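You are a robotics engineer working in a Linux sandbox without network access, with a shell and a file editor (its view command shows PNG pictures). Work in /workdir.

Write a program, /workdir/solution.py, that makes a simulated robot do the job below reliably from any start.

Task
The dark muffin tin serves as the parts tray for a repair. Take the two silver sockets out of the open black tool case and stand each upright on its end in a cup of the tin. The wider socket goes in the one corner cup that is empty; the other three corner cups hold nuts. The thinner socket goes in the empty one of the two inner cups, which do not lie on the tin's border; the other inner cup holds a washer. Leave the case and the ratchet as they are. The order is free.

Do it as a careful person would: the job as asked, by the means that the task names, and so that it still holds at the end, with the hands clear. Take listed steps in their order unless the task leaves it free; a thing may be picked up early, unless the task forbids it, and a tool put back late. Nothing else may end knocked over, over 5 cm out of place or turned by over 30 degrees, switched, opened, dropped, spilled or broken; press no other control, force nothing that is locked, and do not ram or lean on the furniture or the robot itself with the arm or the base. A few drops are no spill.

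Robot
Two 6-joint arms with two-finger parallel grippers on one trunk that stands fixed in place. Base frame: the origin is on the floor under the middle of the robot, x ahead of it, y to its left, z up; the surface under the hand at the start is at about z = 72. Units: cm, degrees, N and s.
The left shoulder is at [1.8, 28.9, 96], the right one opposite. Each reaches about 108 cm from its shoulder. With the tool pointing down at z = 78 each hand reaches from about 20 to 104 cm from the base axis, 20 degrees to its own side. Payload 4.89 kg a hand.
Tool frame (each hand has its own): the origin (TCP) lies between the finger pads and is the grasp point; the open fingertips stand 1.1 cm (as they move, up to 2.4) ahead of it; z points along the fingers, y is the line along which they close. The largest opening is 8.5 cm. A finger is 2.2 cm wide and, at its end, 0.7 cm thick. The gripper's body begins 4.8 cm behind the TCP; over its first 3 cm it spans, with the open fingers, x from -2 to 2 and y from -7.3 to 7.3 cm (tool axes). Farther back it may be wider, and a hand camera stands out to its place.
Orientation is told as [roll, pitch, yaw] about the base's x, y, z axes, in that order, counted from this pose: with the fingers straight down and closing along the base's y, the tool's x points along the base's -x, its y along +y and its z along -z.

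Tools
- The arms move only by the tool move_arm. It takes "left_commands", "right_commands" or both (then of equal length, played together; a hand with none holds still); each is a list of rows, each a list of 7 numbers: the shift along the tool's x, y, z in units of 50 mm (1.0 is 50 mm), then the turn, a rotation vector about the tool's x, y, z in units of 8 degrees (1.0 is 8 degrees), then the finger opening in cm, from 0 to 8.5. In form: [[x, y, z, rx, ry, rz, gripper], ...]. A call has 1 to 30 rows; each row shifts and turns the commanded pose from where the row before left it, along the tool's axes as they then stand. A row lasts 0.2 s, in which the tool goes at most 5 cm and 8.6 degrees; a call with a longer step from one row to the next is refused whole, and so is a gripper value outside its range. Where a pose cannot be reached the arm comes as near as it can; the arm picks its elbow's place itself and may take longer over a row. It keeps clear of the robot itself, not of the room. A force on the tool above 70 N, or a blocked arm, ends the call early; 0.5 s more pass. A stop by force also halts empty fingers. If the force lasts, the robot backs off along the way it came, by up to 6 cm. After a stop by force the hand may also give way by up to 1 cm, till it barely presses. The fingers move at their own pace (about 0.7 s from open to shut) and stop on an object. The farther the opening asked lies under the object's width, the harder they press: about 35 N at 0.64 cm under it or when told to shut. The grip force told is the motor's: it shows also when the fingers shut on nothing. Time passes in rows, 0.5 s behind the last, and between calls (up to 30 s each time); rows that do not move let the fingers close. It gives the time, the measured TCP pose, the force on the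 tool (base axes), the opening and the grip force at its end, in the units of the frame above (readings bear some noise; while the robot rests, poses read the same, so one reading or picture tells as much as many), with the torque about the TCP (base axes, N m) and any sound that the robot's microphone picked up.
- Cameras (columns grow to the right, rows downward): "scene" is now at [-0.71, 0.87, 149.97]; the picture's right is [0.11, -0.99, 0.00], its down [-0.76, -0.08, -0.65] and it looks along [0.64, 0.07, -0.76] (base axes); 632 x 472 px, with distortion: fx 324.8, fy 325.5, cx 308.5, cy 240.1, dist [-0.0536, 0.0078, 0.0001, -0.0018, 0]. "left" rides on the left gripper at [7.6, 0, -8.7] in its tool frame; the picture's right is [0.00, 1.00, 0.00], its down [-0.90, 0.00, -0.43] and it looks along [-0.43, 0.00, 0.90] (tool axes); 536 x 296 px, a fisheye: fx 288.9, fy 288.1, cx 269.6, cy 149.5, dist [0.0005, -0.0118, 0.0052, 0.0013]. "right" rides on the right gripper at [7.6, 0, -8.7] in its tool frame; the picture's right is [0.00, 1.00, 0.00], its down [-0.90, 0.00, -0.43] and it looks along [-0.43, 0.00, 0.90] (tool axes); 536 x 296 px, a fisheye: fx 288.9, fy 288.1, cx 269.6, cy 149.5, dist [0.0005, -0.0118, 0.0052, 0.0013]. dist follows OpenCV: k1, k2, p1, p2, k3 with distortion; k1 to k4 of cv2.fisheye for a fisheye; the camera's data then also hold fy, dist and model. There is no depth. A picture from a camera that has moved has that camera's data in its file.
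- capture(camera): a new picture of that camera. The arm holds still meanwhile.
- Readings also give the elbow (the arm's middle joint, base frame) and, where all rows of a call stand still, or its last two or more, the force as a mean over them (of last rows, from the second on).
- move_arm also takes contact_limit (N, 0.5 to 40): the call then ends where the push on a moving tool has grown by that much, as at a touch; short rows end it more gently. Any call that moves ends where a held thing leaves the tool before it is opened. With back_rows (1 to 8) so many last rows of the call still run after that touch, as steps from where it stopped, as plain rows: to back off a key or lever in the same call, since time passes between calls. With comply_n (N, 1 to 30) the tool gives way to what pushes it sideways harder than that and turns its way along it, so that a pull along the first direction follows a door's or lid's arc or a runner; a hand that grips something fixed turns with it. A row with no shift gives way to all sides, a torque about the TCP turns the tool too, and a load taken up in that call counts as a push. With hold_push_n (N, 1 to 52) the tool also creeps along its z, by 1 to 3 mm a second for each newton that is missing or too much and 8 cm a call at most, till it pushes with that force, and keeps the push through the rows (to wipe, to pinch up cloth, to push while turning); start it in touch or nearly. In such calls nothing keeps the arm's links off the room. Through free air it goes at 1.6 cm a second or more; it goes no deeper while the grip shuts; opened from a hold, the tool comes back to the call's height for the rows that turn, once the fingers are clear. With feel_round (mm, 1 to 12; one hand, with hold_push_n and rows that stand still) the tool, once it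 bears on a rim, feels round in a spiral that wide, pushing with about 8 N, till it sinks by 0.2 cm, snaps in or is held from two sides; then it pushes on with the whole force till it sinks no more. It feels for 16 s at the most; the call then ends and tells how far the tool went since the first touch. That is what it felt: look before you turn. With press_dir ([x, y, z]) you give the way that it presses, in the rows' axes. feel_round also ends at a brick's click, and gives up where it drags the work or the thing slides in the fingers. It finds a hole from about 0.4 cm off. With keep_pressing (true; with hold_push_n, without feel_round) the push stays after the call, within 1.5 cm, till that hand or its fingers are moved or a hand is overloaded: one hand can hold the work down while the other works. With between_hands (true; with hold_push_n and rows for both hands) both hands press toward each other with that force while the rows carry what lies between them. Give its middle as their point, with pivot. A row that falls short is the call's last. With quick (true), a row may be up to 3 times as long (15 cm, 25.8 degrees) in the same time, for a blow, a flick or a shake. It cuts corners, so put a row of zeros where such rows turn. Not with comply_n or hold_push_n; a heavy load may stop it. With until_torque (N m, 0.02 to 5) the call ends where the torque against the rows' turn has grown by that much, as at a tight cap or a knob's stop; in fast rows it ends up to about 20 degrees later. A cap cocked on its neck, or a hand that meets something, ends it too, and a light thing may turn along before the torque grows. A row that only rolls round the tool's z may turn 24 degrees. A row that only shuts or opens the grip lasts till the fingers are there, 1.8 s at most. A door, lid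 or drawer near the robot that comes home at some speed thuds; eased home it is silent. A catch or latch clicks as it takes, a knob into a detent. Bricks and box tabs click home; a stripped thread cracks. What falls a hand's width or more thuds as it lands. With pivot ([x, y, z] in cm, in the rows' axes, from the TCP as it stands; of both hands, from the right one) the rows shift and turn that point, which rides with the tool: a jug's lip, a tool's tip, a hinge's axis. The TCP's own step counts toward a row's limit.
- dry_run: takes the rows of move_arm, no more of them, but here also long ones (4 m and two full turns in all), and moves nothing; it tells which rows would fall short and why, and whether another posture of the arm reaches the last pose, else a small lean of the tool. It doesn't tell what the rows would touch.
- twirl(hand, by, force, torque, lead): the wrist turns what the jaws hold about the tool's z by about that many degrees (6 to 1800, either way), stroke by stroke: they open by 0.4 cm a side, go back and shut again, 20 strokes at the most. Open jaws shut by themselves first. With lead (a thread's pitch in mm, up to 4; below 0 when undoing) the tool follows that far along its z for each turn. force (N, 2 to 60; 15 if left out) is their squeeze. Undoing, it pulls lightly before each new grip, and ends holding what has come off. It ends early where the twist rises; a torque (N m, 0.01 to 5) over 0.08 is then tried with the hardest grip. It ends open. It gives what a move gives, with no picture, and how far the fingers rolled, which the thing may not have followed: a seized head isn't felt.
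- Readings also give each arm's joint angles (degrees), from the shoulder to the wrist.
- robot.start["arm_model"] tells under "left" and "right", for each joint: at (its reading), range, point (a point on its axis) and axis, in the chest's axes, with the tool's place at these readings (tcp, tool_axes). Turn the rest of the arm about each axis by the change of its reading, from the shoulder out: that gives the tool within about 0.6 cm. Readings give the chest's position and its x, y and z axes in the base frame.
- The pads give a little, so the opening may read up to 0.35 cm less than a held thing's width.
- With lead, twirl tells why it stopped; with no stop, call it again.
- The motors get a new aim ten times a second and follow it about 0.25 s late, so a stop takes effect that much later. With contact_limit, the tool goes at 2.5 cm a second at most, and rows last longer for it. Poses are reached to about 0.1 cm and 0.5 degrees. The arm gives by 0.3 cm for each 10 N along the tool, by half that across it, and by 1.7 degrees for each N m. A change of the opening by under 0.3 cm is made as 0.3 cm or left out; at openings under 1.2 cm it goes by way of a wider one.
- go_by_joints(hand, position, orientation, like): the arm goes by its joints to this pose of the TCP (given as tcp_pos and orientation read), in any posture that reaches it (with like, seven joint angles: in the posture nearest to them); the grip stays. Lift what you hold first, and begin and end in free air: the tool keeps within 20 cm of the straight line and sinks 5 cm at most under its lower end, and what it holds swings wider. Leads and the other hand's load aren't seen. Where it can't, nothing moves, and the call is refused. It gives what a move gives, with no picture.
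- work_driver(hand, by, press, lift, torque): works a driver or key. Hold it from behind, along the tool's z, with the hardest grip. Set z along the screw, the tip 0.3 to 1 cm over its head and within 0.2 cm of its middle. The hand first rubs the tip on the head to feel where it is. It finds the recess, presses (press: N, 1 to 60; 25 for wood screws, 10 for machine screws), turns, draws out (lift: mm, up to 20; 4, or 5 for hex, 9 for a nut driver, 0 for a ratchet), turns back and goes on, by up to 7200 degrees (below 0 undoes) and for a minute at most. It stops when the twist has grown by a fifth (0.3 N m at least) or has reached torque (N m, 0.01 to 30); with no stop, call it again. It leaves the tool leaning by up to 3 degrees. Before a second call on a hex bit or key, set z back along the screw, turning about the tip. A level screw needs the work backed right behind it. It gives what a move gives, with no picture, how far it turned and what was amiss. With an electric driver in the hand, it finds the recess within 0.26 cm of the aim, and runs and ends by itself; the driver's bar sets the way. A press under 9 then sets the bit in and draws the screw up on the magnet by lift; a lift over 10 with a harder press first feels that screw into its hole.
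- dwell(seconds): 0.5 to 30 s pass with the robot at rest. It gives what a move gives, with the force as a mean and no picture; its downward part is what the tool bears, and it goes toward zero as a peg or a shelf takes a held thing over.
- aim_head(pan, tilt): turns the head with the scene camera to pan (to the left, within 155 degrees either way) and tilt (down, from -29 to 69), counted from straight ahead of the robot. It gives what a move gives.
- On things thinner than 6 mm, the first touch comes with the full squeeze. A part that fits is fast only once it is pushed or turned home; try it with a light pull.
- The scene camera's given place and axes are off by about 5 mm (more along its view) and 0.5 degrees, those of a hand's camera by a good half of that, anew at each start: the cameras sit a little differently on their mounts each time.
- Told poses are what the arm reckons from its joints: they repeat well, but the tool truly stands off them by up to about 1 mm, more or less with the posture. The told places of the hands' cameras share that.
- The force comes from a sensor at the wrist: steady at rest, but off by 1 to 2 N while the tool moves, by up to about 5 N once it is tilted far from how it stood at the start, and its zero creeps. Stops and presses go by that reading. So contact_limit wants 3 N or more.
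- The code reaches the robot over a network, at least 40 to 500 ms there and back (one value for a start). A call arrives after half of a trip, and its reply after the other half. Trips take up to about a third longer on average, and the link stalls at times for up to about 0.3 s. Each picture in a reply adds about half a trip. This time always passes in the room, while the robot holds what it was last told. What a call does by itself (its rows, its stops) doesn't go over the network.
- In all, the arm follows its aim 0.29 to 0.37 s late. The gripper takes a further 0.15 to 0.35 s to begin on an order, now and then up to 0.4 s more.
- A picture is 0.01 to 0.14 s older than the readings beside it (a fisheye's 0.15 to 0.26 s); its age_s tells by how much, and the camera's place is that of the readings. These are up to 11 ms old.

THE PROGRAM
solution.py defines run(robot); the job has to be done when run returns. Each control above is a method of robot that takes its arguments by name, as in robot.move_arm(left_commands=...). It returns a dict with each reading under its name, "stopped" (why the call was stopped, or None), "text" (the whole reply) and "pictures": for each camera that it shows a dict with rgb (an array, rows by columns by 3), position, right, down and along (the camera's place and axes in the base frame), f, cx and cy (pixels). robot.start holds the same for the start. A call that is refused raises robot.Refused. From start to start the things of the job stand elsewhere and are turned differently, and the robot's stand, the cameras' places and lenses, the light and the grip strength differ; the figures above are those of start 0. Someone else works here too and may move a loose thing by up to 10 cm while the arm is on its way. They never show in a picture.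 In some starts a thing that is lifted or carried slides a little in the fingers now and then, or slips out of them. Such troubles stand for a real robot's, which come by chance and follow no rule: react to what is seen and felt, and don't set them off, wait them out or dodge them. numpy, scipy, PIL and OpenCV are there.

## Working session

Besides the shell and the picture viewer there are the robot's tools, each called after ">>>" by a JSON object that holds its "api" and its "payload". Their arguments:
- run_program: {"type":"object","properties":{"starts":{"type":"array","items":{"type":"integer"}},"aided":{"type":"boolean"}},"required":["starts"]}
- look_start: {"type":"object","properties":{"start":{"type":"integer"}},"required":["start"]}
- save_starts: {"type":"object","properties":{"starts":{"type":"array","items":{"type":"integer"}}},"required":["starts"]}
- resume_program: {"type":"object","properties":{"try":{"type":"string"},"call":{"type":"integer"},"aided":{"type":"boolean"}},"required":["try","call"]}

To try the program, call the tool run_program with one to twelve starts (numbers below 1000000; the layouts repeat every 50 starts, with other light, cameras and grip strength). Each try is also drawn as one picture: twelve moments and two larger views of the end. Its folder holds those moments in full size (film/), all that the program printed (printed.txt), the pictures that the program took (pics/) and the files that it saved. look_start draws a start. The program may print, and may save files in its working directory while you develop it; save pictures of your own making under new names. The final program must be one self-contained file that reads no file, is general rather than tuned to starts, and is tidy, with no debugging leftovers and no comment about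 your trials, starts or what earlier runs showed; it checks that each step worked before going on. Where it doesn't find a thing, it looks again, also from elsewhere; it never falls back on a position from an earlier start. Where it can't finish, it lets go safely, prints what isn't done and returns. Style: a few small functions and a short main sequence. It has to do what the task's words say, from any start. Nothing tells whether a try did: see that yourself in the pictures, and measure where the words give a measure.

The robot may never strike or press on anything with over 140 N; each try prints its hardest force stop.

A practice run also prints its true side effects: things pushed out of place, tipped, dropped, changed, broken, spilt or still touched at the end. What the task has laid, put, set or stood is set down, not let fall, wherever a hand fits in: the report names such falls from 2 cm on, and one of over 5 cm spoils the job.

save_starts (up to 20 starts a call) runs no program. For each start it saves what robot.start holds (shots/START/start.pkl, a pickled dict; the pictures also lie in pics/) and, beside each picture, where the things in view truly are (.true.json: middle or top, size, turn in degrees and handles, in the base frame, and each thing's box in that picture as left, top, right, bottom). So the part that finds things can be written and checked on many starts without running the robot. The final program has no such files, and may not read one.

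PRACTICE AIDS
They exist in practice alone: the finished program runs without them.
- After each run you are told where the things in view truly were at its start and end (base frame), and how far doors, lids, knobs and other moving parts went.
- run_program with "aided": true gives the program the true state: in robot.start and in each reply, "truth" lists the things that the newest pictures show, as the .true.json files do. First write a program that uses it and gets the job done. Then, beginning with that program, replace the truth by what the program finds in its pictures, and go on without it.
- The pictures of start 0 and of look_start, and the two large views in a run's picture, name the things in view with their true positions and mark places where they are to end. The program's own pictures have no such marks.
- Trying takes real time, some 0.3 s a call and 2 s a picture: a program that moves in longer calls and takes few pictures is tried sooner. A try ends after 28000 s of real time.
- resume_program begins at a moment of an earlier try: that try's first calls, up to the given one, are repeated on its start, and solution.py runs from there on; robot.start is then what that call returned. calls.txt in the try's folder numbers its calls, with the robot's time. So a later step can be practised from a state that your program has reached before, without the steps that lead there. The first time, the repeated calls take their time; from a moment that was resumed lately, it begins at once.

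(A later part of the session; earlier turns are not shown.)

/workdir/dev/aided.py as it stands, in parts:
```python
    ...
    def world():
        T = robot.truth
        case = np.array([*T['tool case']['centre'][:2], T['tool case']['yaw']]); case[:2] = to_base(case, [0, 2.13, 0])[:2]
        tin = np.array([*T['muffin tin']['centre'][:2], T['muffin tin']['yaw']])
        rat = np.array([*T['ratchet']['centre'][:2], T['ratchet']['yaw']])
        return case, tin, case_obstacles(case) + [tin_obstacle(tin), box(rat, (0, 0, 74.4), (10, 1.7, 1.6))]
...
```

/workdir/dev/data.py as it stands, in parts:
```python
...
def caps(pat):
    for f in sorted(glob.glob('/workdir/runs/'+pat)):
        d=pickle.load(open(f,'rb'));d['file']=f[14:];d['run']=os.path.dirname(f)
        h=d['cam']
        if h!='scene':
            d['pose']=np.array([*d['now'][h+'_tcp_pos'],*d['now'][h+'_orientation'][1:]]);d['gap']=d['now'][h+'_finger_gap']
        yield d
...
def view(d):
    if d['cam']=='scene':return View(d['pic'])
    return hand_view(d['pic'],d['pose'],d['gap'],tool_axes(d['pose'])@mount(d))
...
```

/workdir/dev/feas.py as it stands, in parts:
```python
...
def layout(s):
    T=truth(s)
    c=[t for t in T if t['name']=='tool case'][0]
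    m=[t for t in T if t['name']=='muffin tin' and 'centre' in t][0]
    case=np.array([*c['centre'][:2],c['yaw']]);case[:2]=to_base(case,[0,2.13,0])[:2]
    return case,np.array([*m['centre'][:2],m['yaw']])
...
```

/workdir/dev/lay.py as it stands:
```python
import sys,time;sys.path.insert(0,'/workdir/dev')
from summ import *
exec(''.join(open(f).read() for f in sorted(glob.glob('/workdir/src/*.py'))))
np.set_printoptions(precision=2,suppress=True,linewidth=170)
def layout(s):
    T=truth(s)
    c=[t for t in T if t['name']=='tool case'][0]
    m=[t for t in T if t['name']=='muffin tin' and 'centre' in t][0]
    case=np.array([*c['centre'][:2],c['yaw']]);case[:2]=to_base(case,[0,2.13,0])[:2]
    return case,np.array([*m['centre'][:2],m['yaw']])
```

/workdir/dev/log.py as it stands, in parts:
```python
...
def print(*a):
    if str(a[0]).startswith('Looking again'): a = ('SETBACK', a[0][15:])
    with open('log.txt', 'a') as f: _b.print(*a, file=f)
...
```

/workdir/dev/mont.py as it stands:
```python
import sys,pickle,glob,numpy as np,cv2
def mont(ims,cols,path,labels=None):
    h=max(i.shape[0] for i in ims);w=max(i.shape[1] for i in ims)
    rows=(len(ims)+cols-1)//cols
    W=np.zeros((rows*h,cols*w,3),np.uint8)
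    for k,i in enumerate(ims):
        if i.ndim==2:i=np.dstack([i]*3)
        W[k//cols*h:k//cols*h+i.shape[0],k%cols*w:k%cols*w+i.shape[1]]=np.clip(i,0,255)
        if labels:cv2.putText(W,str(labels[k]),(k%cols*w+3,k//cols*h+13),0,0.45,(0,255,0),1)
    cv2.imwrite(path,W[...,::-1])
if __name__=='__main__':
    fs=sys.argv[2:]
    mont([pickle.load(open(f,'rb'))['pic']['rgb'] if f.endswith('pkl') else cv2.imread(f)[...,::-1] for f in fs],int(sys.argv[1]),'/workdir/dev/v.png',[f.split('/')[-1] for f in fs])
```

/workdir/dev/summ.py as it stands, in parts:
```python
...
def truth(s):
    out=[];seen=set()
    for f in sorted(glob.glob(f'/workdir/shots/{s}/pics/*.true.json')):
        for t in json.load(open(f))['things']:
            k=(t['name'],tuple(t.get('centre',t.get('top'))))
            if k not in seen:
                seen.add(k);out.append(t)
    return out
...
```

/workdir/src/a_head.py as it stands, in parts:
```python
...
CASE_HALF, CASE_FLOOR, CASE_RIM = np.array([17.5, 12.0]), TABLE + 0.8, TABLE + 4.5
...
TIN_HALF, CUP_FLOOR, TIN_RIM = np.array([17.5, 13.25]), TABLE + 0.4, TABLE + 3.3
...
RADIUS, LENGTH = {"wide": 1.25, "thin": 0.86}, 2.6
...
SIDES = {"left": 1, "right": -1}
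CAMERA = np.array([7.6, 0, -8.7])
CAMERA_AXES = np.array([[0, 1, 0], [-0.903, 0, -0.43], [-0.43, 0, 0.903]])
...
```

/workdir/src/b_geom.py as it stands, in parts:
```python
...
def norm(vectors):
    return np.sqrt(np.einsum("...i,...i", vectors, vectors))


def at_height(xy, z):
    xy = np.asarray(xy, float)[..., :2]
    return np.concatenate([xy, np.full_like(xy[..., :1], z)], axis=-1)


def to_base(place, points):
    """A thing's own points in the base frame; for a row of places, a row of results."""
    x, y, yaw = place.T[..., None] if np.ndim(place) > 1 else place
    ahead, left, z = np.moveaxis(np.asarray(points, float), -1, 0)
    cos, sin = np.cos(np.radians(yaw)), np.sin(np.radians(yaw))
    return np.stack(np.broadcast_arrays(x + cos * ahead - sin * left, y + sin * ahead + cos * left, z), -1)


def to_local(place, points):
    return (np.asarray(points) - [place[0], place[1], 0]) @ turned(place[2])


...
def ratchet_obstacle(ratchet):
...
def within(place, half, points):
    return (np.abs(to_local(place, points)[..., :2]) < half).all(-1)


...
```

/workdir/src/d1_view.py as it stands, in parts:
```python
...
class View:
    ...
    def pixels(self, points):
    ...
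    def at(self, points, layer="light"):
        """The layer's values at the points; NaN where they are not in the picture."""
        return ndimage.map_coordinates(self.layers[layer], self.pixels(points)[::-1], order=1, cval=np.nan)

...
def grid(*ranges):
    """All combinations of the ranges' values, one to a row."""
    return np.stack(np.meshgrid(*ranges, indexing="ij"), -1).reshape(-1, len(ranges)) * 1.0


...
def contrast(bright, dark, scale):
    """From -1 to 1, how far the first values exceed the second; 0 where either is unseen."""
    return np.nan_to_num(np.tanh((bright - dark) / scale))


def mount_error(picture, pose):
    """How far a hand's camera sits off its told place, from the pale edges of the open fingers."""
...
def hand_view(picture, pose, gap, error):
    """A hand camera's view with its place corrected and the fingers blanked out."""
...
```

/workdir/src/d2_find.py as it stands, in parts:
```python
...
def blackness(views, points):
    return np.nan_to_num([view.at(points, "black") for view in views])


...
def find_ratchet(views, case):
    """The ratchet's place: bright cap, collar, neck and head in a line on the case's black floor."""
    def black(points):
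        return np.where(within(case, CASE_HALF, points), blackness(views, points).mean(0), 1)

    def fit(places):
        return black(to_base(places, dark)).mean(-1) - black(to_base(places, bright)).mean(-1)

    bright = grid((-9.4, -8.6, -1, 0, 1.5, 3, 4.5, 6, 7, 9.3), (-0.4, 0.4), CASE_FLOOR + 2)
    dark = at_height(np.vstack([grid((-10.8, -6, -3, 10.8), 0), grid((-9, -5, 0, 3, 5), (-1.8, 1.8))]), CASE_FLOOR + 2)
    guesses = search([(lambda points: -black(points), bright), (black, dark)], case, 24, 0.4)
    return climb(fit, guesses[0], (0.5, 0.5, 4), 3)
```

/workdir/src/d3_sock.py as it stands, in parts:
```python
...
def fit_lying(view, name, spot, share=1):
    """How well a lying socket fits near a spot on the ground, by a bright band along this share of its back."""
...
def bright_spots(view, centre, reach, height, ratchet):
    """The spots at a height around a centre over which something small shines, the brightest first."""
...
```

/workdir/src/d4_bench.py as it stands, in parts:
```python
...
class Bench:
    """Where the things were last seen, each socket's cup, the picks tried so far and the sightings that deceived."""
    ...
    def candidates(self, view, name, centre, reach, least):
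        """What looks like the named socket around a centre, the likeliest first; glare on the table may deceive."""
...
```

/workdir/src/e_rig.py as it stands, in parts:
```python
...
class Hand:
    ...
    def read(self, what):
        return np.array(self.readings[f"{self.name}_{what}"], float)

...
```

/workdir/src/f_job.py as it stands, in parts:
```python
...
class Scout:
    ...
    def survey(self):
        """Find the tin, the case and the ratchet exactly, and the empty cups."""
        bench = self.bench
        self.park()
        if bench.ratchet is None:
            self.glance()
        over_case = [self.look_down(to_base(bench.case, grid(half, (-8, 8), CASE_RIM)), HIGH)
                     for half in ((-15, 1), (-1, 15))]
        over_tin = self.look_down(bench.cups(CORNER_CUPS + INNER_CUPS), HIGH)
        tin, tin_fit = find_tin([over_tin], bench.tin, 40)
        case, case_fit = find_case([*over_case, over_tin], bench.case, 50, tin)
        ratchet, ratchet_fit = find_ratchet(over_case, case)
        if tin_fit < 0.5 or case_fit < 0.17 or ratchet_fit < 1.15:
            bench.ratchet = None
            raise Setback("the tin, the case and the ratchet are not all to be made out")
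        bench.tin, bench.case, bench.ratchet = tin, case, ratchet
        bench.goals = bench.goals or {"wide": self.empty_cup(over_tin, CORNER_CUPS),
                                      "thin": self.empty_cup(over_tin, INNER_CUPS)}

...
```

```bash
cd /workdir && python - <<'E'
import re
s=open('src/d2_find.py').read()
s=s.replace('''    def black(points):
        return np.where(within(case, CASE_HALF, points), blackness(views, points).mean(0), 1)
''','''    def black(points):
        darker = [contrast(level + 0.55, view.at(points), 0.3) for view, level in zip(views, levels)]
        return np.where(within(case, CASE_HALF, points), np.mean(darker, 0), 1)
''')
s=s.replace('''    bright = grid((-9.4, -8.6''','''    floor = to_base(case, grid(np.linspace(-14, 14, 9), np.linspace(-9, 9, 7), CASE_FLOOR))
    levels = [np.nanmedian(np.append(view.at(floor), 0)) for view in views]
    bright = grid((-9.4, -8.6''')
open('src/d2_find.py','w').write(s)
s=open('src/f_job.py').read()
s=s.replace("ratchet_fit < 1.15","ratchet_fit < 1.1")
open('src/f_job.py','w').write(s)
E
grep -h "left the tool" runs/*/log.txt | grep -v SETBACK | cut -c1-150 | sed 's/  */ /g' | head -70; head -c 1500 keep/165/calls.txt
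```

```text
 26.0 l 6 [73.54, -1.83, 82.66] [-0.1, -14.8, -109.8] F [0.2, -0.4, 0.1] gap 0.0 28.8 ['stopped in row 6 (left hand): the held thing left the tool;
 62.9 r 6 [73.09, 3.02, 82.66] [0.2, -15.1, 64.8] F [0.7, -0.9, 0.3] gap 0.0 26.5 ['stopped in row 6 (right hand): the held thing left the tool; th
 62.2 r 6 [78.82, 11.71, 82.72] [0.1, -4.9, 40.0] F [-0.3, 0.3, 0.0] gap 0.0 29.8 ['stopped in row 5 (right hand): the held thing left the tool; th
 86.7 r 5 [71.89, -22.15, 79.25] [0.0, 9.9, -39.9] F [0.2, 0.5, 0.1] gap 1.75 0.1 ['stopped in row 5 (right hand): the held thing left the tool; th
 92.2 l 9 [77.09, 5.84, 82.56] [-0.1, 14.9, -140.0] F [-0.3, 0.2, -0.8] gap 1.4 0.1 ['stopped in row 9 (left hand): the held thing left the tool; t
 146.7 l 9 [75.93, 8.1, 81.81] [0.0, 50.2, 118.1] F [0.6, -0.8, 0.3] gap 1.8 0.0 ['stopped in row 9 (left hand): the held thing left the tool; the 
 573.6 r 9 [75.24, 4.19, 82.69] [-0.1, 0.2, -0.1] F [-0.5, 0.0, -0.3] gap 0.96 0.1 ['stopped in row 9 (right hand): the held thing left the tool; t
 241.1 ['move', 'pick_up', 'rise'] l 9 [89.25, 7.13, 82.65] [0.1, 24.6, 175.2] F [0.6, -0.2, 0.3] gap 0.76 0.1 ['stopped in row 9 (left hand): the 
 65.5 ['move', 'set_down'] l 14 [61.22, -11.71, 80.88] [0.0, 19.8, 135.1] F [0.1, -0.3, 0.8] gap 1.8 0.2 ['stopped in row 4 (left hand): the held t
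 137.7 ['move', 'pick_up', 'rise'] r 9 [64.07, 26.63, 81.22] [-0.3, 19.8, 135.3] F [-0.3, 0.5, 0.1] gap 1.05 0.1 ['stopped in row 6 (right hand): t
 540.7 ['move', 'travel'] l 30 [65.26, 14.98, 81.88] [-0.3, 19.3, -40.8] F [-0.4, 0.2, -0.6] gap 1.05 0.2 ['stopped in row 12 (left hand): the held
 192.1 ['move', 'travel'] l 15 [76.07, -0.7, 82.73] [0.2, 14.8, 103.2] F [0.0, 0.1, 0.1] gap 0.96 0.1 ['stopped in row 6 (left hand): the held thin
 353.5 ['move', 'pick_up', 'rise'] l 9 [79.93, 22.04, 80.79] [0.2, 9.7, 105.1] F [-0.1, 0.0, 0.3] gap 0.99 0.1 ['stopped in row 5 (left hand): the 
 419.5 ['move', 'pick_up', 'rise'] l 9 [81.02, 23.33, 82.05] [0.2, -34.9, 73.2] F [-0.2, 0.6, -0.4] gap 1.05 0.1 ['stopped in row 8 (left hand): th
 476.2 ['move', 'pick_up', 'rise'] l 9 [80.77, 23.51, 81.49] [0.4, 10.0, 105.3] F [-0.6, -0.3, -0.1] gap 0.87 0.0 ['stopped in row 6 (left hand): t
 86.6 ['move', 'pick_up', 'rise'] r 7 [100.37, 7.88, 80.03] [-0.9, 54.0, -145.8] F [-0.6, 0.0, 1.4] gap 0.68 0.1 ['the right forearm leant on somet
 165.7 ['move', 'pick_up', 'rise'] l 9 [100.98, 7.26, 79.18] [0.1, 55.3, -154.6] F [-2.6, 0.2, -0.6] gap 1.75 0.1 ['hardest press of base, trunk or
 548.2 ['move', 'pick_up', 'rise'] r 9 [83.3, 13.27, 81.88] [-0.3, -15.1, 65.1] F [-0.2, 0.7, 0.3] gap 0.99 0.1 ['hardest press of base, trunk or a
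 700.2 ['move', 'pick_up', 'rise'] r 9 [90.56, 4.86, 81.77] [-0.3, -35.1, -22.6] F [-0.4, 0.6, 1.0] gap 0.99 0.0 ['hardest press of base, trunk or 
 141.9 ['move', 'pick_up', 'rise'] r 9 [80.23, -5.83, 81.3] [-0.2, 4.7, 90.2] F [0.0, 0.6, -0.7] gap 1.8 0.4 ['stopped in row 6 (right hand): the h
 74.5 ['move', 'pick_up', 'rise'] l 9 [76.14, 3.01, 81.92] [-0.1, -10.4, -90.2] F [0.2, 0.1, -0.7] gap 1.8 0.1 ['stopped in row 7 (left hand): the 
 177.8 ['move', 'pick_up', 'rise'] l 9 [74.69, 4.98, 81.88] [0.1, 50.3, 65.9] F [0.8, 1.0, -3.1] gap 1.68 0.0 ['stopped in row 9 (left hand): the h
 85.0 ['rise'] l 9 [76.67, 5.59, 81.06] [0.1, -5.1, -14.8] F [-0.3, 0.0, -0.4] gap 1.8 0.0 ['stopped in row 7 (left hand): the held thing left the 
 106.6 ['rise'] r 9 [77.03, 3.85, 81.07] [-0.1, -5.1, -15.1] F [-0.3, -0.1, 0.3] gap 1.8 0.0 ['stopped in row 7 (right hand): the held thing left t
 63.3 ['rise'] l 9 [89.09, -4.71, 80.77] [-0.1, -15.3, -54.9] F [-0.6, -0.9, -0.2] gap 1.85 0.1 ['stopped in row 6 (left hand): the held thing left
 83.7 ['rise'] r 9 [91.7, -3.85, 82.1] [-0.1, -15.3, -19.7] F [-0.3, -0.1, -2.1] gap 1.45 0.0 ['stopped in row 9 (right hand): the held thing left 
 128.7 ['rise'] r 9 [91.85, -3.92, 82.09] [-0.1, -14.9, -20.2] F [-1.0, 0.1, -1.3] gap 1.85 0.0 ['stopped in row 9 (right hand): the held thing lef
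 165.4 ['rise'] l 9 [89.6, 14.27, 82.04] [0.2, -5.1, -0.1] F [-0.1, 0.2, -0.5] gap 0.85 0.1 ['stopped in row 9 (left hand): the held thing left the
 25.8 ['rise'] l 9 [76.21, 2.57, 79.78] [-0.2, -15.1, -95.0] F [0.3, 0.7, -1.4] gap 1.48 0.1 ['stopped in row 5 (left hand): the held thing left th
 96.3 ['rise'] l 9 [76.2, 2.47, 79.87] [-0.3, -15.0, -94.6] F [0.5, 0.3, -0.7] gap 1.8 0.0 ['stopped in row 5 (left hand): the held thing left the 
 188.5 ['pick_up', 'take', 'rise'] l 9 [83.85, 21.86, 80.92] [0.0, 20.2, 134.7] F [-0.3, -1.3, 0.3] gap 0.96 0.1 ['stopped in row 6 (left hand): th
 365.4 ['move_on', 'set_down'] l 14 [84.17, 8.36, 79.03] [-0.3, 50.4, 110.0] F [0.0, -3.1, 0.3] gap 1.04 0.1 ['stopped in row 6 (left hand): the he
 400.8 ['pick_up', 'take', 'rise'] r 9 [84.62, 6.55, 81.41] [0.0, 14.9, -109.7] F [-0.7, 0.5, -0.5] gap 0.96 0.0 ['stopped in row 6 (right hand): t
 123.9 ['pick_up', 'take', 'rise'] r 9 [86.18, -3.31, 81.06] [-0.1, 19.6, 124.8] F [0.1, -1.8, -0.3] gap 1.61 0.0 ['stopped in row 6 (right hand): 
 199.1 ['move_on', 'set_down'] r 14 [74.45, -30.32, 79.14] [0.4, 24.8, -129.7] F [-0.8, -0.2, 0.2] gap 0.94 0.1 ['stopped in row 7 (right hand): th
 304.4 ['pick_up', 'take', 'rise'] l 9 [84.48, 6.15, 79.46] [0.0, -40.2, -90.1] F [-0.8, -1.3, -0.2] gap 1.68 0.1 ['stopped in row 5 (left hand): t
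 430.9 ['pick_up', 'take', 'rise'] l 9 [85.08, 13.85, 82.8] [-0.1, 10.2, -125.0] F [-1.1, -0.7, -0.6] gap 1.78 0.4 ['stopped in row 8 (left hand): 
 506.2 ['pick_up', 'take', 'rise'] l 9 [85.27, 13.57, 82.3] [0.1, 9.8, -125.0] F [-1.3, -0.4, -0.1] gap 1.61 0.1 ['stopped in row 7 (left hand): th
 596.3 ['pick_up', 'take', 'rise'] l 9 [81.79, 9.77, 82.41] [0.0, -0.1, -38.1] F [-1.0, -1.0, -0.2] gap 1.71 0.0 ['stopped in row 8 (left hand): th
 689.5 ['pick_up', 'take', 'rise'] l 9 [81.73, 13.89, 81.04] [-0.1, -0.1, -29.0] F [-1.0, -0.4, 0.2] gap 1.71 0.1 ['stopped in row 6 (left hand): t
 771.1 ['pick_up', 'take', 'rise'] l 9 [81.83, 17.03, 82.36] [0.1, -0.2, -23.9] F [-1.1, -1.1, -0.5] gap 1.93 0.2 ['stopped in row 8 (left hand): t
 178.1 ['move_on', 'travel'] r 14 [71.95, -3.25, 84.86] [0.3, 23.4, -23.8] F [-0.3, -0.8, -1.6] gap 1.76 0.1 ['stopped in row 6 (right hand): the h
 713.1 ['move_on', 'travel'] r 13 [73.61, -6.32, 84.35] [-0.1, 23.0, 9.7] F [0.2, -1.7, -0.9] gap 0.92 0.1 ['stopped in row 7 (right hand): the hel
 914.1 ['pick_up', 'take', 'rise'] r 9 [79.11, 3.91, 82.14] [0.0, 10.2, -71.8] F [-0.3, -1.0, -0.7] gap 1.84 0.0 ['stopped in row 8 (right hand): t
 1128.2 ['pick_up', 'take', 'rise'] l 9 [78.16, 5.86, 82.1] [0.1, -30.0, -121.2] F [-0.2, -0.1, -0.2] gap 0.92 0.1 ['stopped in row 9 (left hand): 
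 1277.5 ['pick_up', 'take', 'rise'] r 9 [73.23, 8.45, 82.29] [0.3, 20.0, -20.0] F [-0.1, -2.2, -1.4] gap 1.84 0.0 ['stopped in row 7 (right hand): 
 1369.9 ['move_on', 'travel'] l 30 [78.17, 11.56, 87.33] [-0.2, -13.0, -70.8] F [-0.1, 0.5, -1.3] gap 0.88 0.1 ['stopped in row 7 (left hand): the 
 1598.7 ['pick_up', 'take', 'rise'] l 9 [75.29, 6.45, 81.8] [0.2, 30.1, 69.2] F [-1.4, 0.3, -0.7] gap 1.93 0.0 ['stopped in row 7 (left hand): the 
 1706.1 ['pick_up', 'take', 'rise'] l 9 [69.32, 25.47, 82.1] [0.2, 20.0, 6.0] F [-1.4, 1.0, -0.7] gap 1.72 0.1 ['stopped in row 8 (left hand): the 
 1837.7 ['move_on', 'travel'] l 29 [72.49, 21.53, 88.07] [0.2, 9.4, -1.7] F [-1.2, 1.5, -0.5] gap 0.92 0.1 ['heard: thud', 'stopped in row 15 (left
 1959.2 ['pick_up', 'take', 'rise'] l 9 [68.62, 27.36, 79.69] [-0.2, -39.9, -85.1] F [-0.7, 1.6, 0.3] gap 0.96 0.1 ['stopped in row 5 (left hand): 
 2038.5 ['move_on', 'travel'] l 29 [73.13, 30.42, 91.29] [0.3, -24.2, -62.5] F [-0.4, 1.2, -0.6] gap 0.96 0.2 ['heard: thud', 'stopped in row 5 (le
 2162.9 ['move_on', 'travel'] l 18 [75.83, 24.18, 88.16] [-0.1, 18.3, 95.7] F [0.0, 0.7, 0.0] gap 0.92 0.0 ['stopped in row 9 (left hand): the held
 214.2 ['pick_up', 'take', 'rise'] r 9 [68.98, 26.61, 80.31] [-0.4, 19.9, -70.1] F [0.3, 1.3, 0.4] gap 0.99 0.0 ['stopped in row 5 (right hand): th
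 465.0 ['move_on', 'travel'] r 17 [64.58, 12.45, 82.27] [0.2, 15.2, -60.0] F [-0.2, 1.4, 0.8] gap 1.04 0.1 ['stopped in row 6 (right hand): the hel
 647.0 ['pick_up', 'take', 'rise'] r 9 [61.59, 29.01, 82.57] [0.0, 14.6, -60.3] F [0.0, 0.9, 0.4] gap 0.97 0.1 ['stopped in row 9 (right hand): the
 816.4 ['pick_up', 'take', 'rise'] r 9 [60.71, 28.3, 80.41] [0.3, -20.1, 104.0] F [-0.4, 0.7, 1.0] gap 1.92 0.5 ['stopped in row 6 (right hand): th
 955.0 ['pick_up', 'take', 'rise'] r 9 [60.55, 28.6, 80.51] [-0.1, -9.9, 114.8] F [0.0, 1.0, 0.4] gap 1.55 0.1 ['stopped in row 6 (right hand): the
 1196.0 ['pick_up', 'take', 'rise'] r 9 [69.18, 23.77, 81.35] [0.1, 15.0, -75.1] F [-0.4, 1.1, 1.3] gap 0.92 0.1 ['stopped in row 6 (right hand): t
 1340.0 ['move_on', 'set_down'] r 14 [64.91, 26.97, 77.7] [-0.3, -10.2, 40.0] F [-0.4, 0.8, 0.6] gap 1.92 0.2 ['stopped in row 10 (right hand): the
 1391.9 ['pick_up', 'take', 'rise'] r 9 [65.44, 27.12, 81.74] [0.3, 54.8, -50.6] F [0.4, 3.9, 0.7] gap 0.92 0.1 ['stopped in row 9 (right hand): th
 152.9 ['pick_up', 'take', 'rise'] r 9 [68.8, 20.08, 81.42] [-0.2, -5.0, 100.0] F [-0.6, -0.1, 0.4] gap 0.97 0.1 ['stopped in row 6 (right hand): t
 385.2 ['pick_up', 'take', 'rise'] l 9 [83.03, 17.2, 80.04] [0.1, 50.0, -111.0] F [-0.6, 0.8, 1.8] gap 1.33 0.0 ['stopped in row 6 (left hand): the
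 498.0 ['move_on', 'travel'] l 13 [76.7, -0.47, 81.77] [-0.2, 22.3, -104.4] F [-0.1, 0.1, 1.4] gap 1.04 0.0 ['stopped in row 6 (left hand): the hel
 725.9 ['move_on', 'travel'] l 10 [84.37, 18.85, 82.51] [-0.2, -10.1, -32.0] F [0.0, 1.4, 0.5] gap 1.96 0.2 ['stopped in row 4 (left hand): the hel
 1073.3 ['pick_up', 'take', 'rise'] l 9 [85.97, 20.18, 82.27] [-0.3, -0.1, -16.0] F [0.4, 1.0, 0.2] gap 1.52 0.1 ['stopped in row 9 (left hand): th
 1441.3 ['move_on', 'travel'] l 5 [81.72, 13.55, 82.57] [0.3, -19.8, -0.3] F [0.9, 1.9, 1.7] gap 1.52 0.0 ['stopped in row 5 (left hand): the held 
 136.9 ['pick_up', 'take', 'rise'] l 9 [75.02, 27.38, 81.19] [0.0, 29.8, -25.0] F [-0.1, 1.4, -0.6] gap 1.76 0.1 ['stopped in row 6 (left hand): th
 109.3 ['pick_up', 'take', 'rise'] r 9 [61.34, 5.79, 82.74] [0.1, 19.7, 169.9] F [-0.2, 0.7, -0.5] gap 1.72 0.0 ['stopped in row 9 (right hand): th
 154.6 ['gather', 'scatter', 'travel'] l 30 [63.91, 3.93, 92.29] [-0.3, -23.2, -44.1] F [0.4, -1.4, 0.1] gap 1.01 0.1 ['heard: thud', 'stopped in r
1 1.5 s aim_head
2 4.0 s move_arm
3 6.2 s move_arm
4 9.3 s move_arm
5 12.5 s move_arm
6 12.7 s capture
7 17.1 s move_arm
8 17.3 s capture
9 21.7 s move_arm
10 25.3 s move_arm
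11 25.5 s capture
12 30.4 s move_arm
13 36.3 s move_arm
14 36.5 s capture
15 39.9 s move_arm
16 40.1 s capture
17 44.8 s move_arm
18 49.3 s move_arm
19 49.5 s capture
20 54.8 s move_arm
21 60.1 s move_arm
22 60.3 s capture
23 66.7 s move_arm
24 72.4 s move_arm
25 72.6 s capture
26 75.6 s move_arm
27 75.8 s capture
28 83.5 s move_arm
29 88.3 s move_arm
30 88.5 s capture
31 94.4 s move_arm
32 98.7 s move_arm
33 98.8 s capture
34 106.2 s move_arm
35 106.4 s capture
36 111.7 s move_arm
37 112.0 s capture
38 115.2 s move_arm
39 115.4 s capture
40 120.6 s move_arm
41 126.2 s move_arm
42 126.4 s capture
43 129.7 s move_arm
44 129.9 s capture
45 135.5 s move_arm
46 135.7 s capture
47 138.0 s move_arm
48 141.9 s move_arm
49 144.0 s move_arm
50 146.0 s move_arm
51 147.5 s move_arm
52 152.6 s move_arm
53 158.5 s move_arm
54 158.7 s capture
55 161.5 s move_arm
56 161.7 s capture
57 167.9 s move_arm
58 172.4 s move_arm
59 172.6 s capture
60 177.7 s move_arm
61 184.1 s move_arm
62 184.3 s capture
63 186.9 s move_arm
64 187.1 s capture
65 193.8 s move_arm
66 200.2 s move_arm
67 200.5 s capture
68 202.8 s move_arm
69 206.8 s move_arm
70 209.1 s move_arm
71 211.3 s move_arm
72 212.8 s move_arm
73 219.5 s move_arm
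74 224.4 s move_arm
75 224.6 s capture
76 227.2 s move_arm
77 227.4 s capture
78 231.7 s move_arm
79 235.2 s 
```

```bash
cd /workdir && ls keep/165/p | wc -l; ls keep/165/p | tail -3; cat keep/165/p/$(ls keep/165/p | grep json | tail -1) | tr -d '\n ' | head -c 700; echo; ls runs/023_start165 runs/023_start167; uniq -c runs/023_start165/printed.txt | cut -c1-140 | head -30; tail -1 keep/165/calls.txt
```

```text
324
496_left.png
498_left.json
498_left.png
{"position":[85.04,28.9,96.58],"right":[0.6635,0.7481,0.0053],"down":[0.6545,-0.5839,0.4804],"along":[0.3625,-0.3152,-0.8771],"f":288.9,"cx":269.6,"cy":149.5,"fy":288.1,"dist":[0.0005,-0.0118,0.0052,0.0013],"model":"fisheye","age_s":0.206}
runs/023_start165:
calls.txt
film
film.png
pics
printed.txt
solution.py

runs/023_start167:
calls.txt
film
film.png
pics
printed.txt
solution.py
      1 Looking again: the wide socket has slipped.
      1 Looking again: the thin socket has slipped.
      1 Looking again: the wide socket has slipped.
      1 Looking again: the left hand did not arrive (stopped in row 7 (left hand): the held thing left the tool; the commanded pose is now t
      1 Looking again: the wide socket has slipped.
      1 Looking again: the fingers do not get down around the socket.
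      1 Looking again: the wide socket is not seen to stand in its cup.
      1 Looking again: the left hand did not arrive (stopped in row 14 (left hand): the held thing left the tool; the commanded pose is now 
      1 Looking again: the wide socket is not seen to stand in its cup.
      1 Looking again: the thin socket is not seen to stand in its cup.
      1 Looking again: the wide socket is not seen to stand in its cup.
      1 Looking again: the thin socket is not seen to stand in its cup.
      1 Looking again: the wide socket is not seen to stand in its cup.
      1 Looking again: the thin socket is not seen to stand in its cup.
      1 Looking again: the wide socket is not seen to stand in its cup.
      1 Looking again: the thin socket is not seen to stand in its cup.
      1 Looking again: the wide socket is not seen to stand in its cup.
      1 Looking again: the thin socket is not seen to stand in its cup.
      1 Looking again: the wide socket is not seen to stand in its cup.
      1 Looking again: the thin socket is not seen to stand in its cup.
      1 Looking again: the wide socket is not seen to stand in its cup.
      1 Looking again: the thin socket is not seen to stand in its cup.
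      1 Looking again: the wide socket is not seen to stand in its cup.
      1 Looking again: the thin socket is not seen to stand in its cup.
      1 Looking again: the wide socket is not seen to stand in its cup.
      1 Not done: the wide socket does not stand in its cup.
      1 Not done: the thin socket does not stand in its cup.
1891 5502.8 s move_arm
```

```bash
cd /workdir && cat > dev/kept.py <<'E'
exec(open('/workdir/dev/data.py').read())
import json
def kept(r):
    T=[float(l.split()[1]) for l in open(r+'/calls.txt') if 'capture' in l]
    d=r+'/p' if os.path.exists(r+'/p') else r+'/pics'
    def load(f):
        p=json.load(open(f[:-3]+'json'));p['rgb']=cv2.imread(f)[:,:,::-1].copy()
        if 'scene' in f:return p,None
        A=np.array([p[a] for a in ('right','down','along')]);ax=CAMERA_AXES.T@A
        pitch=np.degrees(np.arcsin(ax[0,2]));yaw=np.degrees(np.arctan2(-ax[1,0],ax[1,1]))
        return p,np.array([*(np.array(p['position'])-CAMERA@ax),pitch,yaw])
    M={h:mount_error(*load(f'{d}/000_{h}.png')) for h in SIDES}
    F=[f for f in sorted(glob.glob(d+'/*.png')) if '/000_' not in f]
    for t,f in zip(T,F):
        p,pose=load(f)
        if pose is None:continue
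        yield t,f.split('/')[-1][:-4],hand_view(p,pose,8.5,M['left' if 'left' in f else 'right'])
def bench_for(s):
    T=truth(s%50);b=Bench();b.case,b.tin=layout(s%50)
    r=[t for t in T if t['name']=='ratchet'][0];b.ratchet=np.array([*r['centre'][:2],r['yaw']])
    b.goals={'wide':0,'thin':4}
    return b
def crop(v,p,n=40,z=3,g=.7):
    u,w=map(int,v.pixels(np.array(p,float)));im=np.pad(v.picture['rgb'],((n,n),(n,n),(0,0)))[w:w+2*n,u:u+2*n]
    return cv2.resize((255*(im/255)**g).astype(np.uint8),None,fx=z,fy=z,interpolation=cv2.INTER_CUBIC)
E
cat > dev/t32.py <<'E'
exec(open('/workdir/dev/kept.py').read())
b=bench_for(165);P=np.array([87.2,14.8,73.7]);print(b.case,b.ratchet,to_local(b.ratchet,P))
ims=[];lab=[]
for t,f,v in kept('keep/165'):
    if t<900 or np.isnan(v.at(P[None])[0]):continue
    c=[ (s.name,s.posture,s.centre.round(1)) for n in RADIUS for s in b.candidates(v,n,P,6,0.28) if norm(s.centre-P)<2]
    sp=[s for s in bright_spots(v,P,6,CUP_FLOOR,b.ratchet) if norm((s-P)[:2])<1.5]
    q,s=fit_lying(v,'thin',at_height(P,CASE_FLOOR))
    print(t,f,round(v.position[2]),len(sp),round(q,2),round(float(ratchet_obstacle(b.ratchet)(s.centre)),2),c);ims.append(crop(v,P));lab.append(f)
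mont(ims[:18],6,'dev/v.png',lab)
E
python dev/t32.py | head -20
```

```text
Traceback (most recent call last):
  File "/workdir/dev/t32.py", line 2, in <module>
    b=bench_for(165);P=np.array([87.2,14.8,73.7]);print(b.case,b.ratchet,to_local(b.ratchet,P))
  File "<string>", line 20, in bench_for
IndexError: list index out of range
```

View /workdir/dev/v.png

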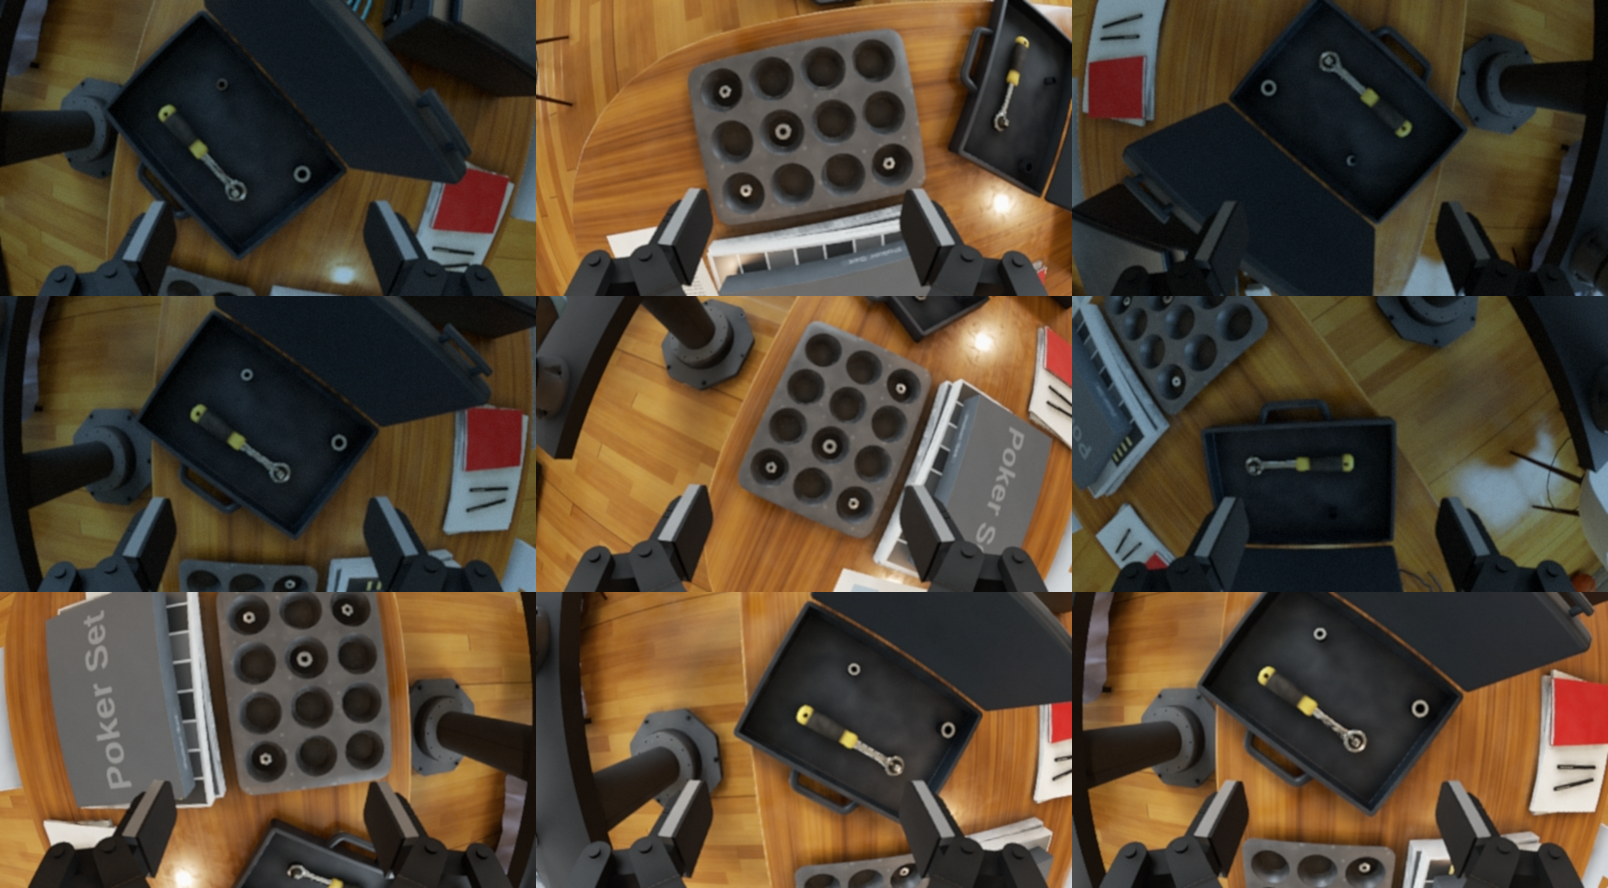

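```bash
cd /workdir && python - <<'E'
s=open('dev/kept.py').read()
a=s.index('def bench_for');b=s.index("    b.goals")
s=s[:a]+"def bench_for(r):\n    b=Bench();b.case,b.tin,b.ratchet=world(next(caps(r+'/cap_005*')))\n"+s[b:]
open('dev/kept.py','w').write(s)
E
sed -i "s/bench_for(165)/bench_for('024_start165')/" dev/t32.py; python dev/t32.py | head -20
```

```text
[86.58 13.35 94.  ] [90.6 13.7 94. ] [ 1.33  3.31 73.7 ]
904.0 362_right 108 0 0.06 2.09 []
919.3 368_left 110 0 0.05 3.08 []
947.5 379_right 106 0 -0.0 2.74 []
958.1 382_left 107 0 0.05 2.31 []
982.8 389_left 111 0 0.07 3.21 []
995.0 392_right 107 0 0.13 2.94 []
1010.8 400_right 100 1 0.04 2.05 []
1032.8 410_left 97 0 0.07 2.02 []
1036.4 412_left 98 0 0.08 3.05 []
1043.3 416_left 96 0 0.05 2.4 []
1049.0 418_left 95 0 0.07 2.17 []
1065.9 424_left 95 0 0.08 1.95 []
1070.9 427_left 96 0 0.07 1.88 []
1078.8 429_left 94 0 0.24 2.06 []
1105.5 437_left 117 1 0.85 2.19 [('wide', 'lying', array([87.2, 14.8, 74. ])), ('thin', 'lying', array([87.5, 14.9, 73.7]))]
1110.1 439_left 117 1 0.89 2.36 [('wide', 'lying', array([87. , 14.8, 74. ])), ('thin', 'lying', array([87.3, 14.8, 73.7]))]
1119.0 442_right 123 1 0.62 2.69 [('wide', 'lying', array([86.8, 14.3, 74. ])), ('thin', 'lying', array([87. , 15. , 73.7]))]
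1130.0 446_left 97 1 -0.13 2.1 []
1143.0 449_right 106 1 0.8 2.44 [('wide', 'lying', array([87.2, 14.7, 74. ])), ('thin', 'lying', array([87.2, 14.8, 73.7]))]
```

View /workdir/dev/v.png

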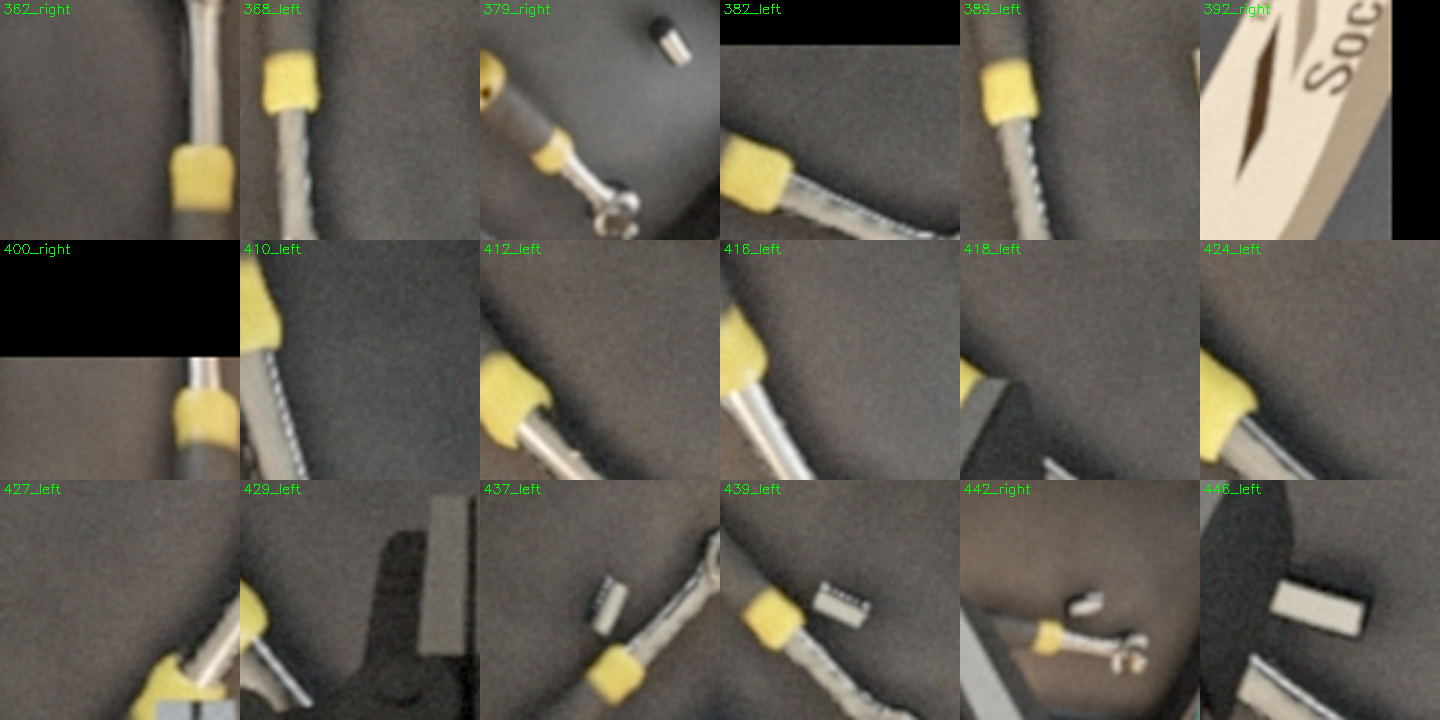

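```bash
cd /workdir && sed -i 's/t<900/t<1100/' dev/t32.py; sed -i "s#dev/v.png#dev/v2.png#" dev/t32.py; python dev/t32.py | cut -c1-150| head -30
```

```text
[86.58 13.35 94.  ] [90.6 13.7 94. ] [ 1.33  3.31 73.7 ]
1105.5 437_left 117 1 0.85 2.19 [('wide', 'lying', array([87.2, 14.8, 74. ])), ('thin', 'lying', array([87.5, 14.9, 73.7]))]
1110.1 439_left 117 1 0.89 2.36 [('wide', 'lying', array([87. , 14.8, 74. ])), ('thin', 'lying', array([87.3, 14.8, 73.7]))]
1119.0 442_right 123 1 0.62 2.69 [('wide', 'lying', array([86.8, 14.3, 74. ])), ('thin', 'lying', array([87. , 15. , 73.7]))]
1130.0 446_left 97 1 -0.13 2.1 []
1143.0 449_right 106 1 0.8 2.44 [('wide', 'lying', array([87.2, 14.7, 74. ])), ('thin', 'lying', array([87.2, 14.8, 73.7]))]
1156.9 452_left 96 1 0.95 2.18 [('wide', 'lying', array([87.4, 15. , 74. ])), ('thin', 'lying', array([87.4, 14.7, 73.7]))]
1164.8 454_left 112 1 0.86 2.16 [('wide', 'lying', array([87.4, 14.8, 74. ])), ('thin', 'lying', array([87.4, 14.7, 73.7]))]
1175.2 457_right 109 1 0.73 2.6 [('wide', 'lying', array([86.8, 14.1, 74. ])), ('thin', 'lying', array([87. , 14.8, 73.7]))]
1195.0 464_right 106 1 0.56 2.52 [('thin', 'lying', array([87.2, 15.1, 73.7]))]
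1206.7 467_left 109 1 0.95 2.23 [('wide', 'lying', array([87.5, 15. , 74. ])), ('thin', 'lying', array([87.4, 14.9, 73.7]))]
1218.9 470_right 111 0 0.03 2.33 []
1244.3 480_right 99 1 0.75 2.54 [('wide', 'lying', array([86.9, 14.2, 74. ])), ('thin', 'lying', array([87.1, 14.9, 73.7]))]
1265.3 490_left 98 1 0.82 2.06 [('wide', 'lying', array([87.3, 14.8, 74. ])), ('thin', 'lying', array([87.5, 14.7, 73.7]))]
1271.5 492_left 99 1 0.94 2.27 [('wide', 'lying', array([87.6, 15.1, 74. ])), ('thin', 'lying', array([87.4, 14.8, 73.7]))]
1274.5 494_left 99 1 0.9 2.26 [('wide', 'lying', array([87. , 15.1, 74. ])), ('thin', 'lying', array([87.3, 14.7, 73.7]))]
1284.5 498_left 96 1 0.93 2.07 [('wide', 'lying', array([87.2, 15.1, 74. ])), ('thin', 'lying', array([87.5, 14.7, 73.7]))]
```

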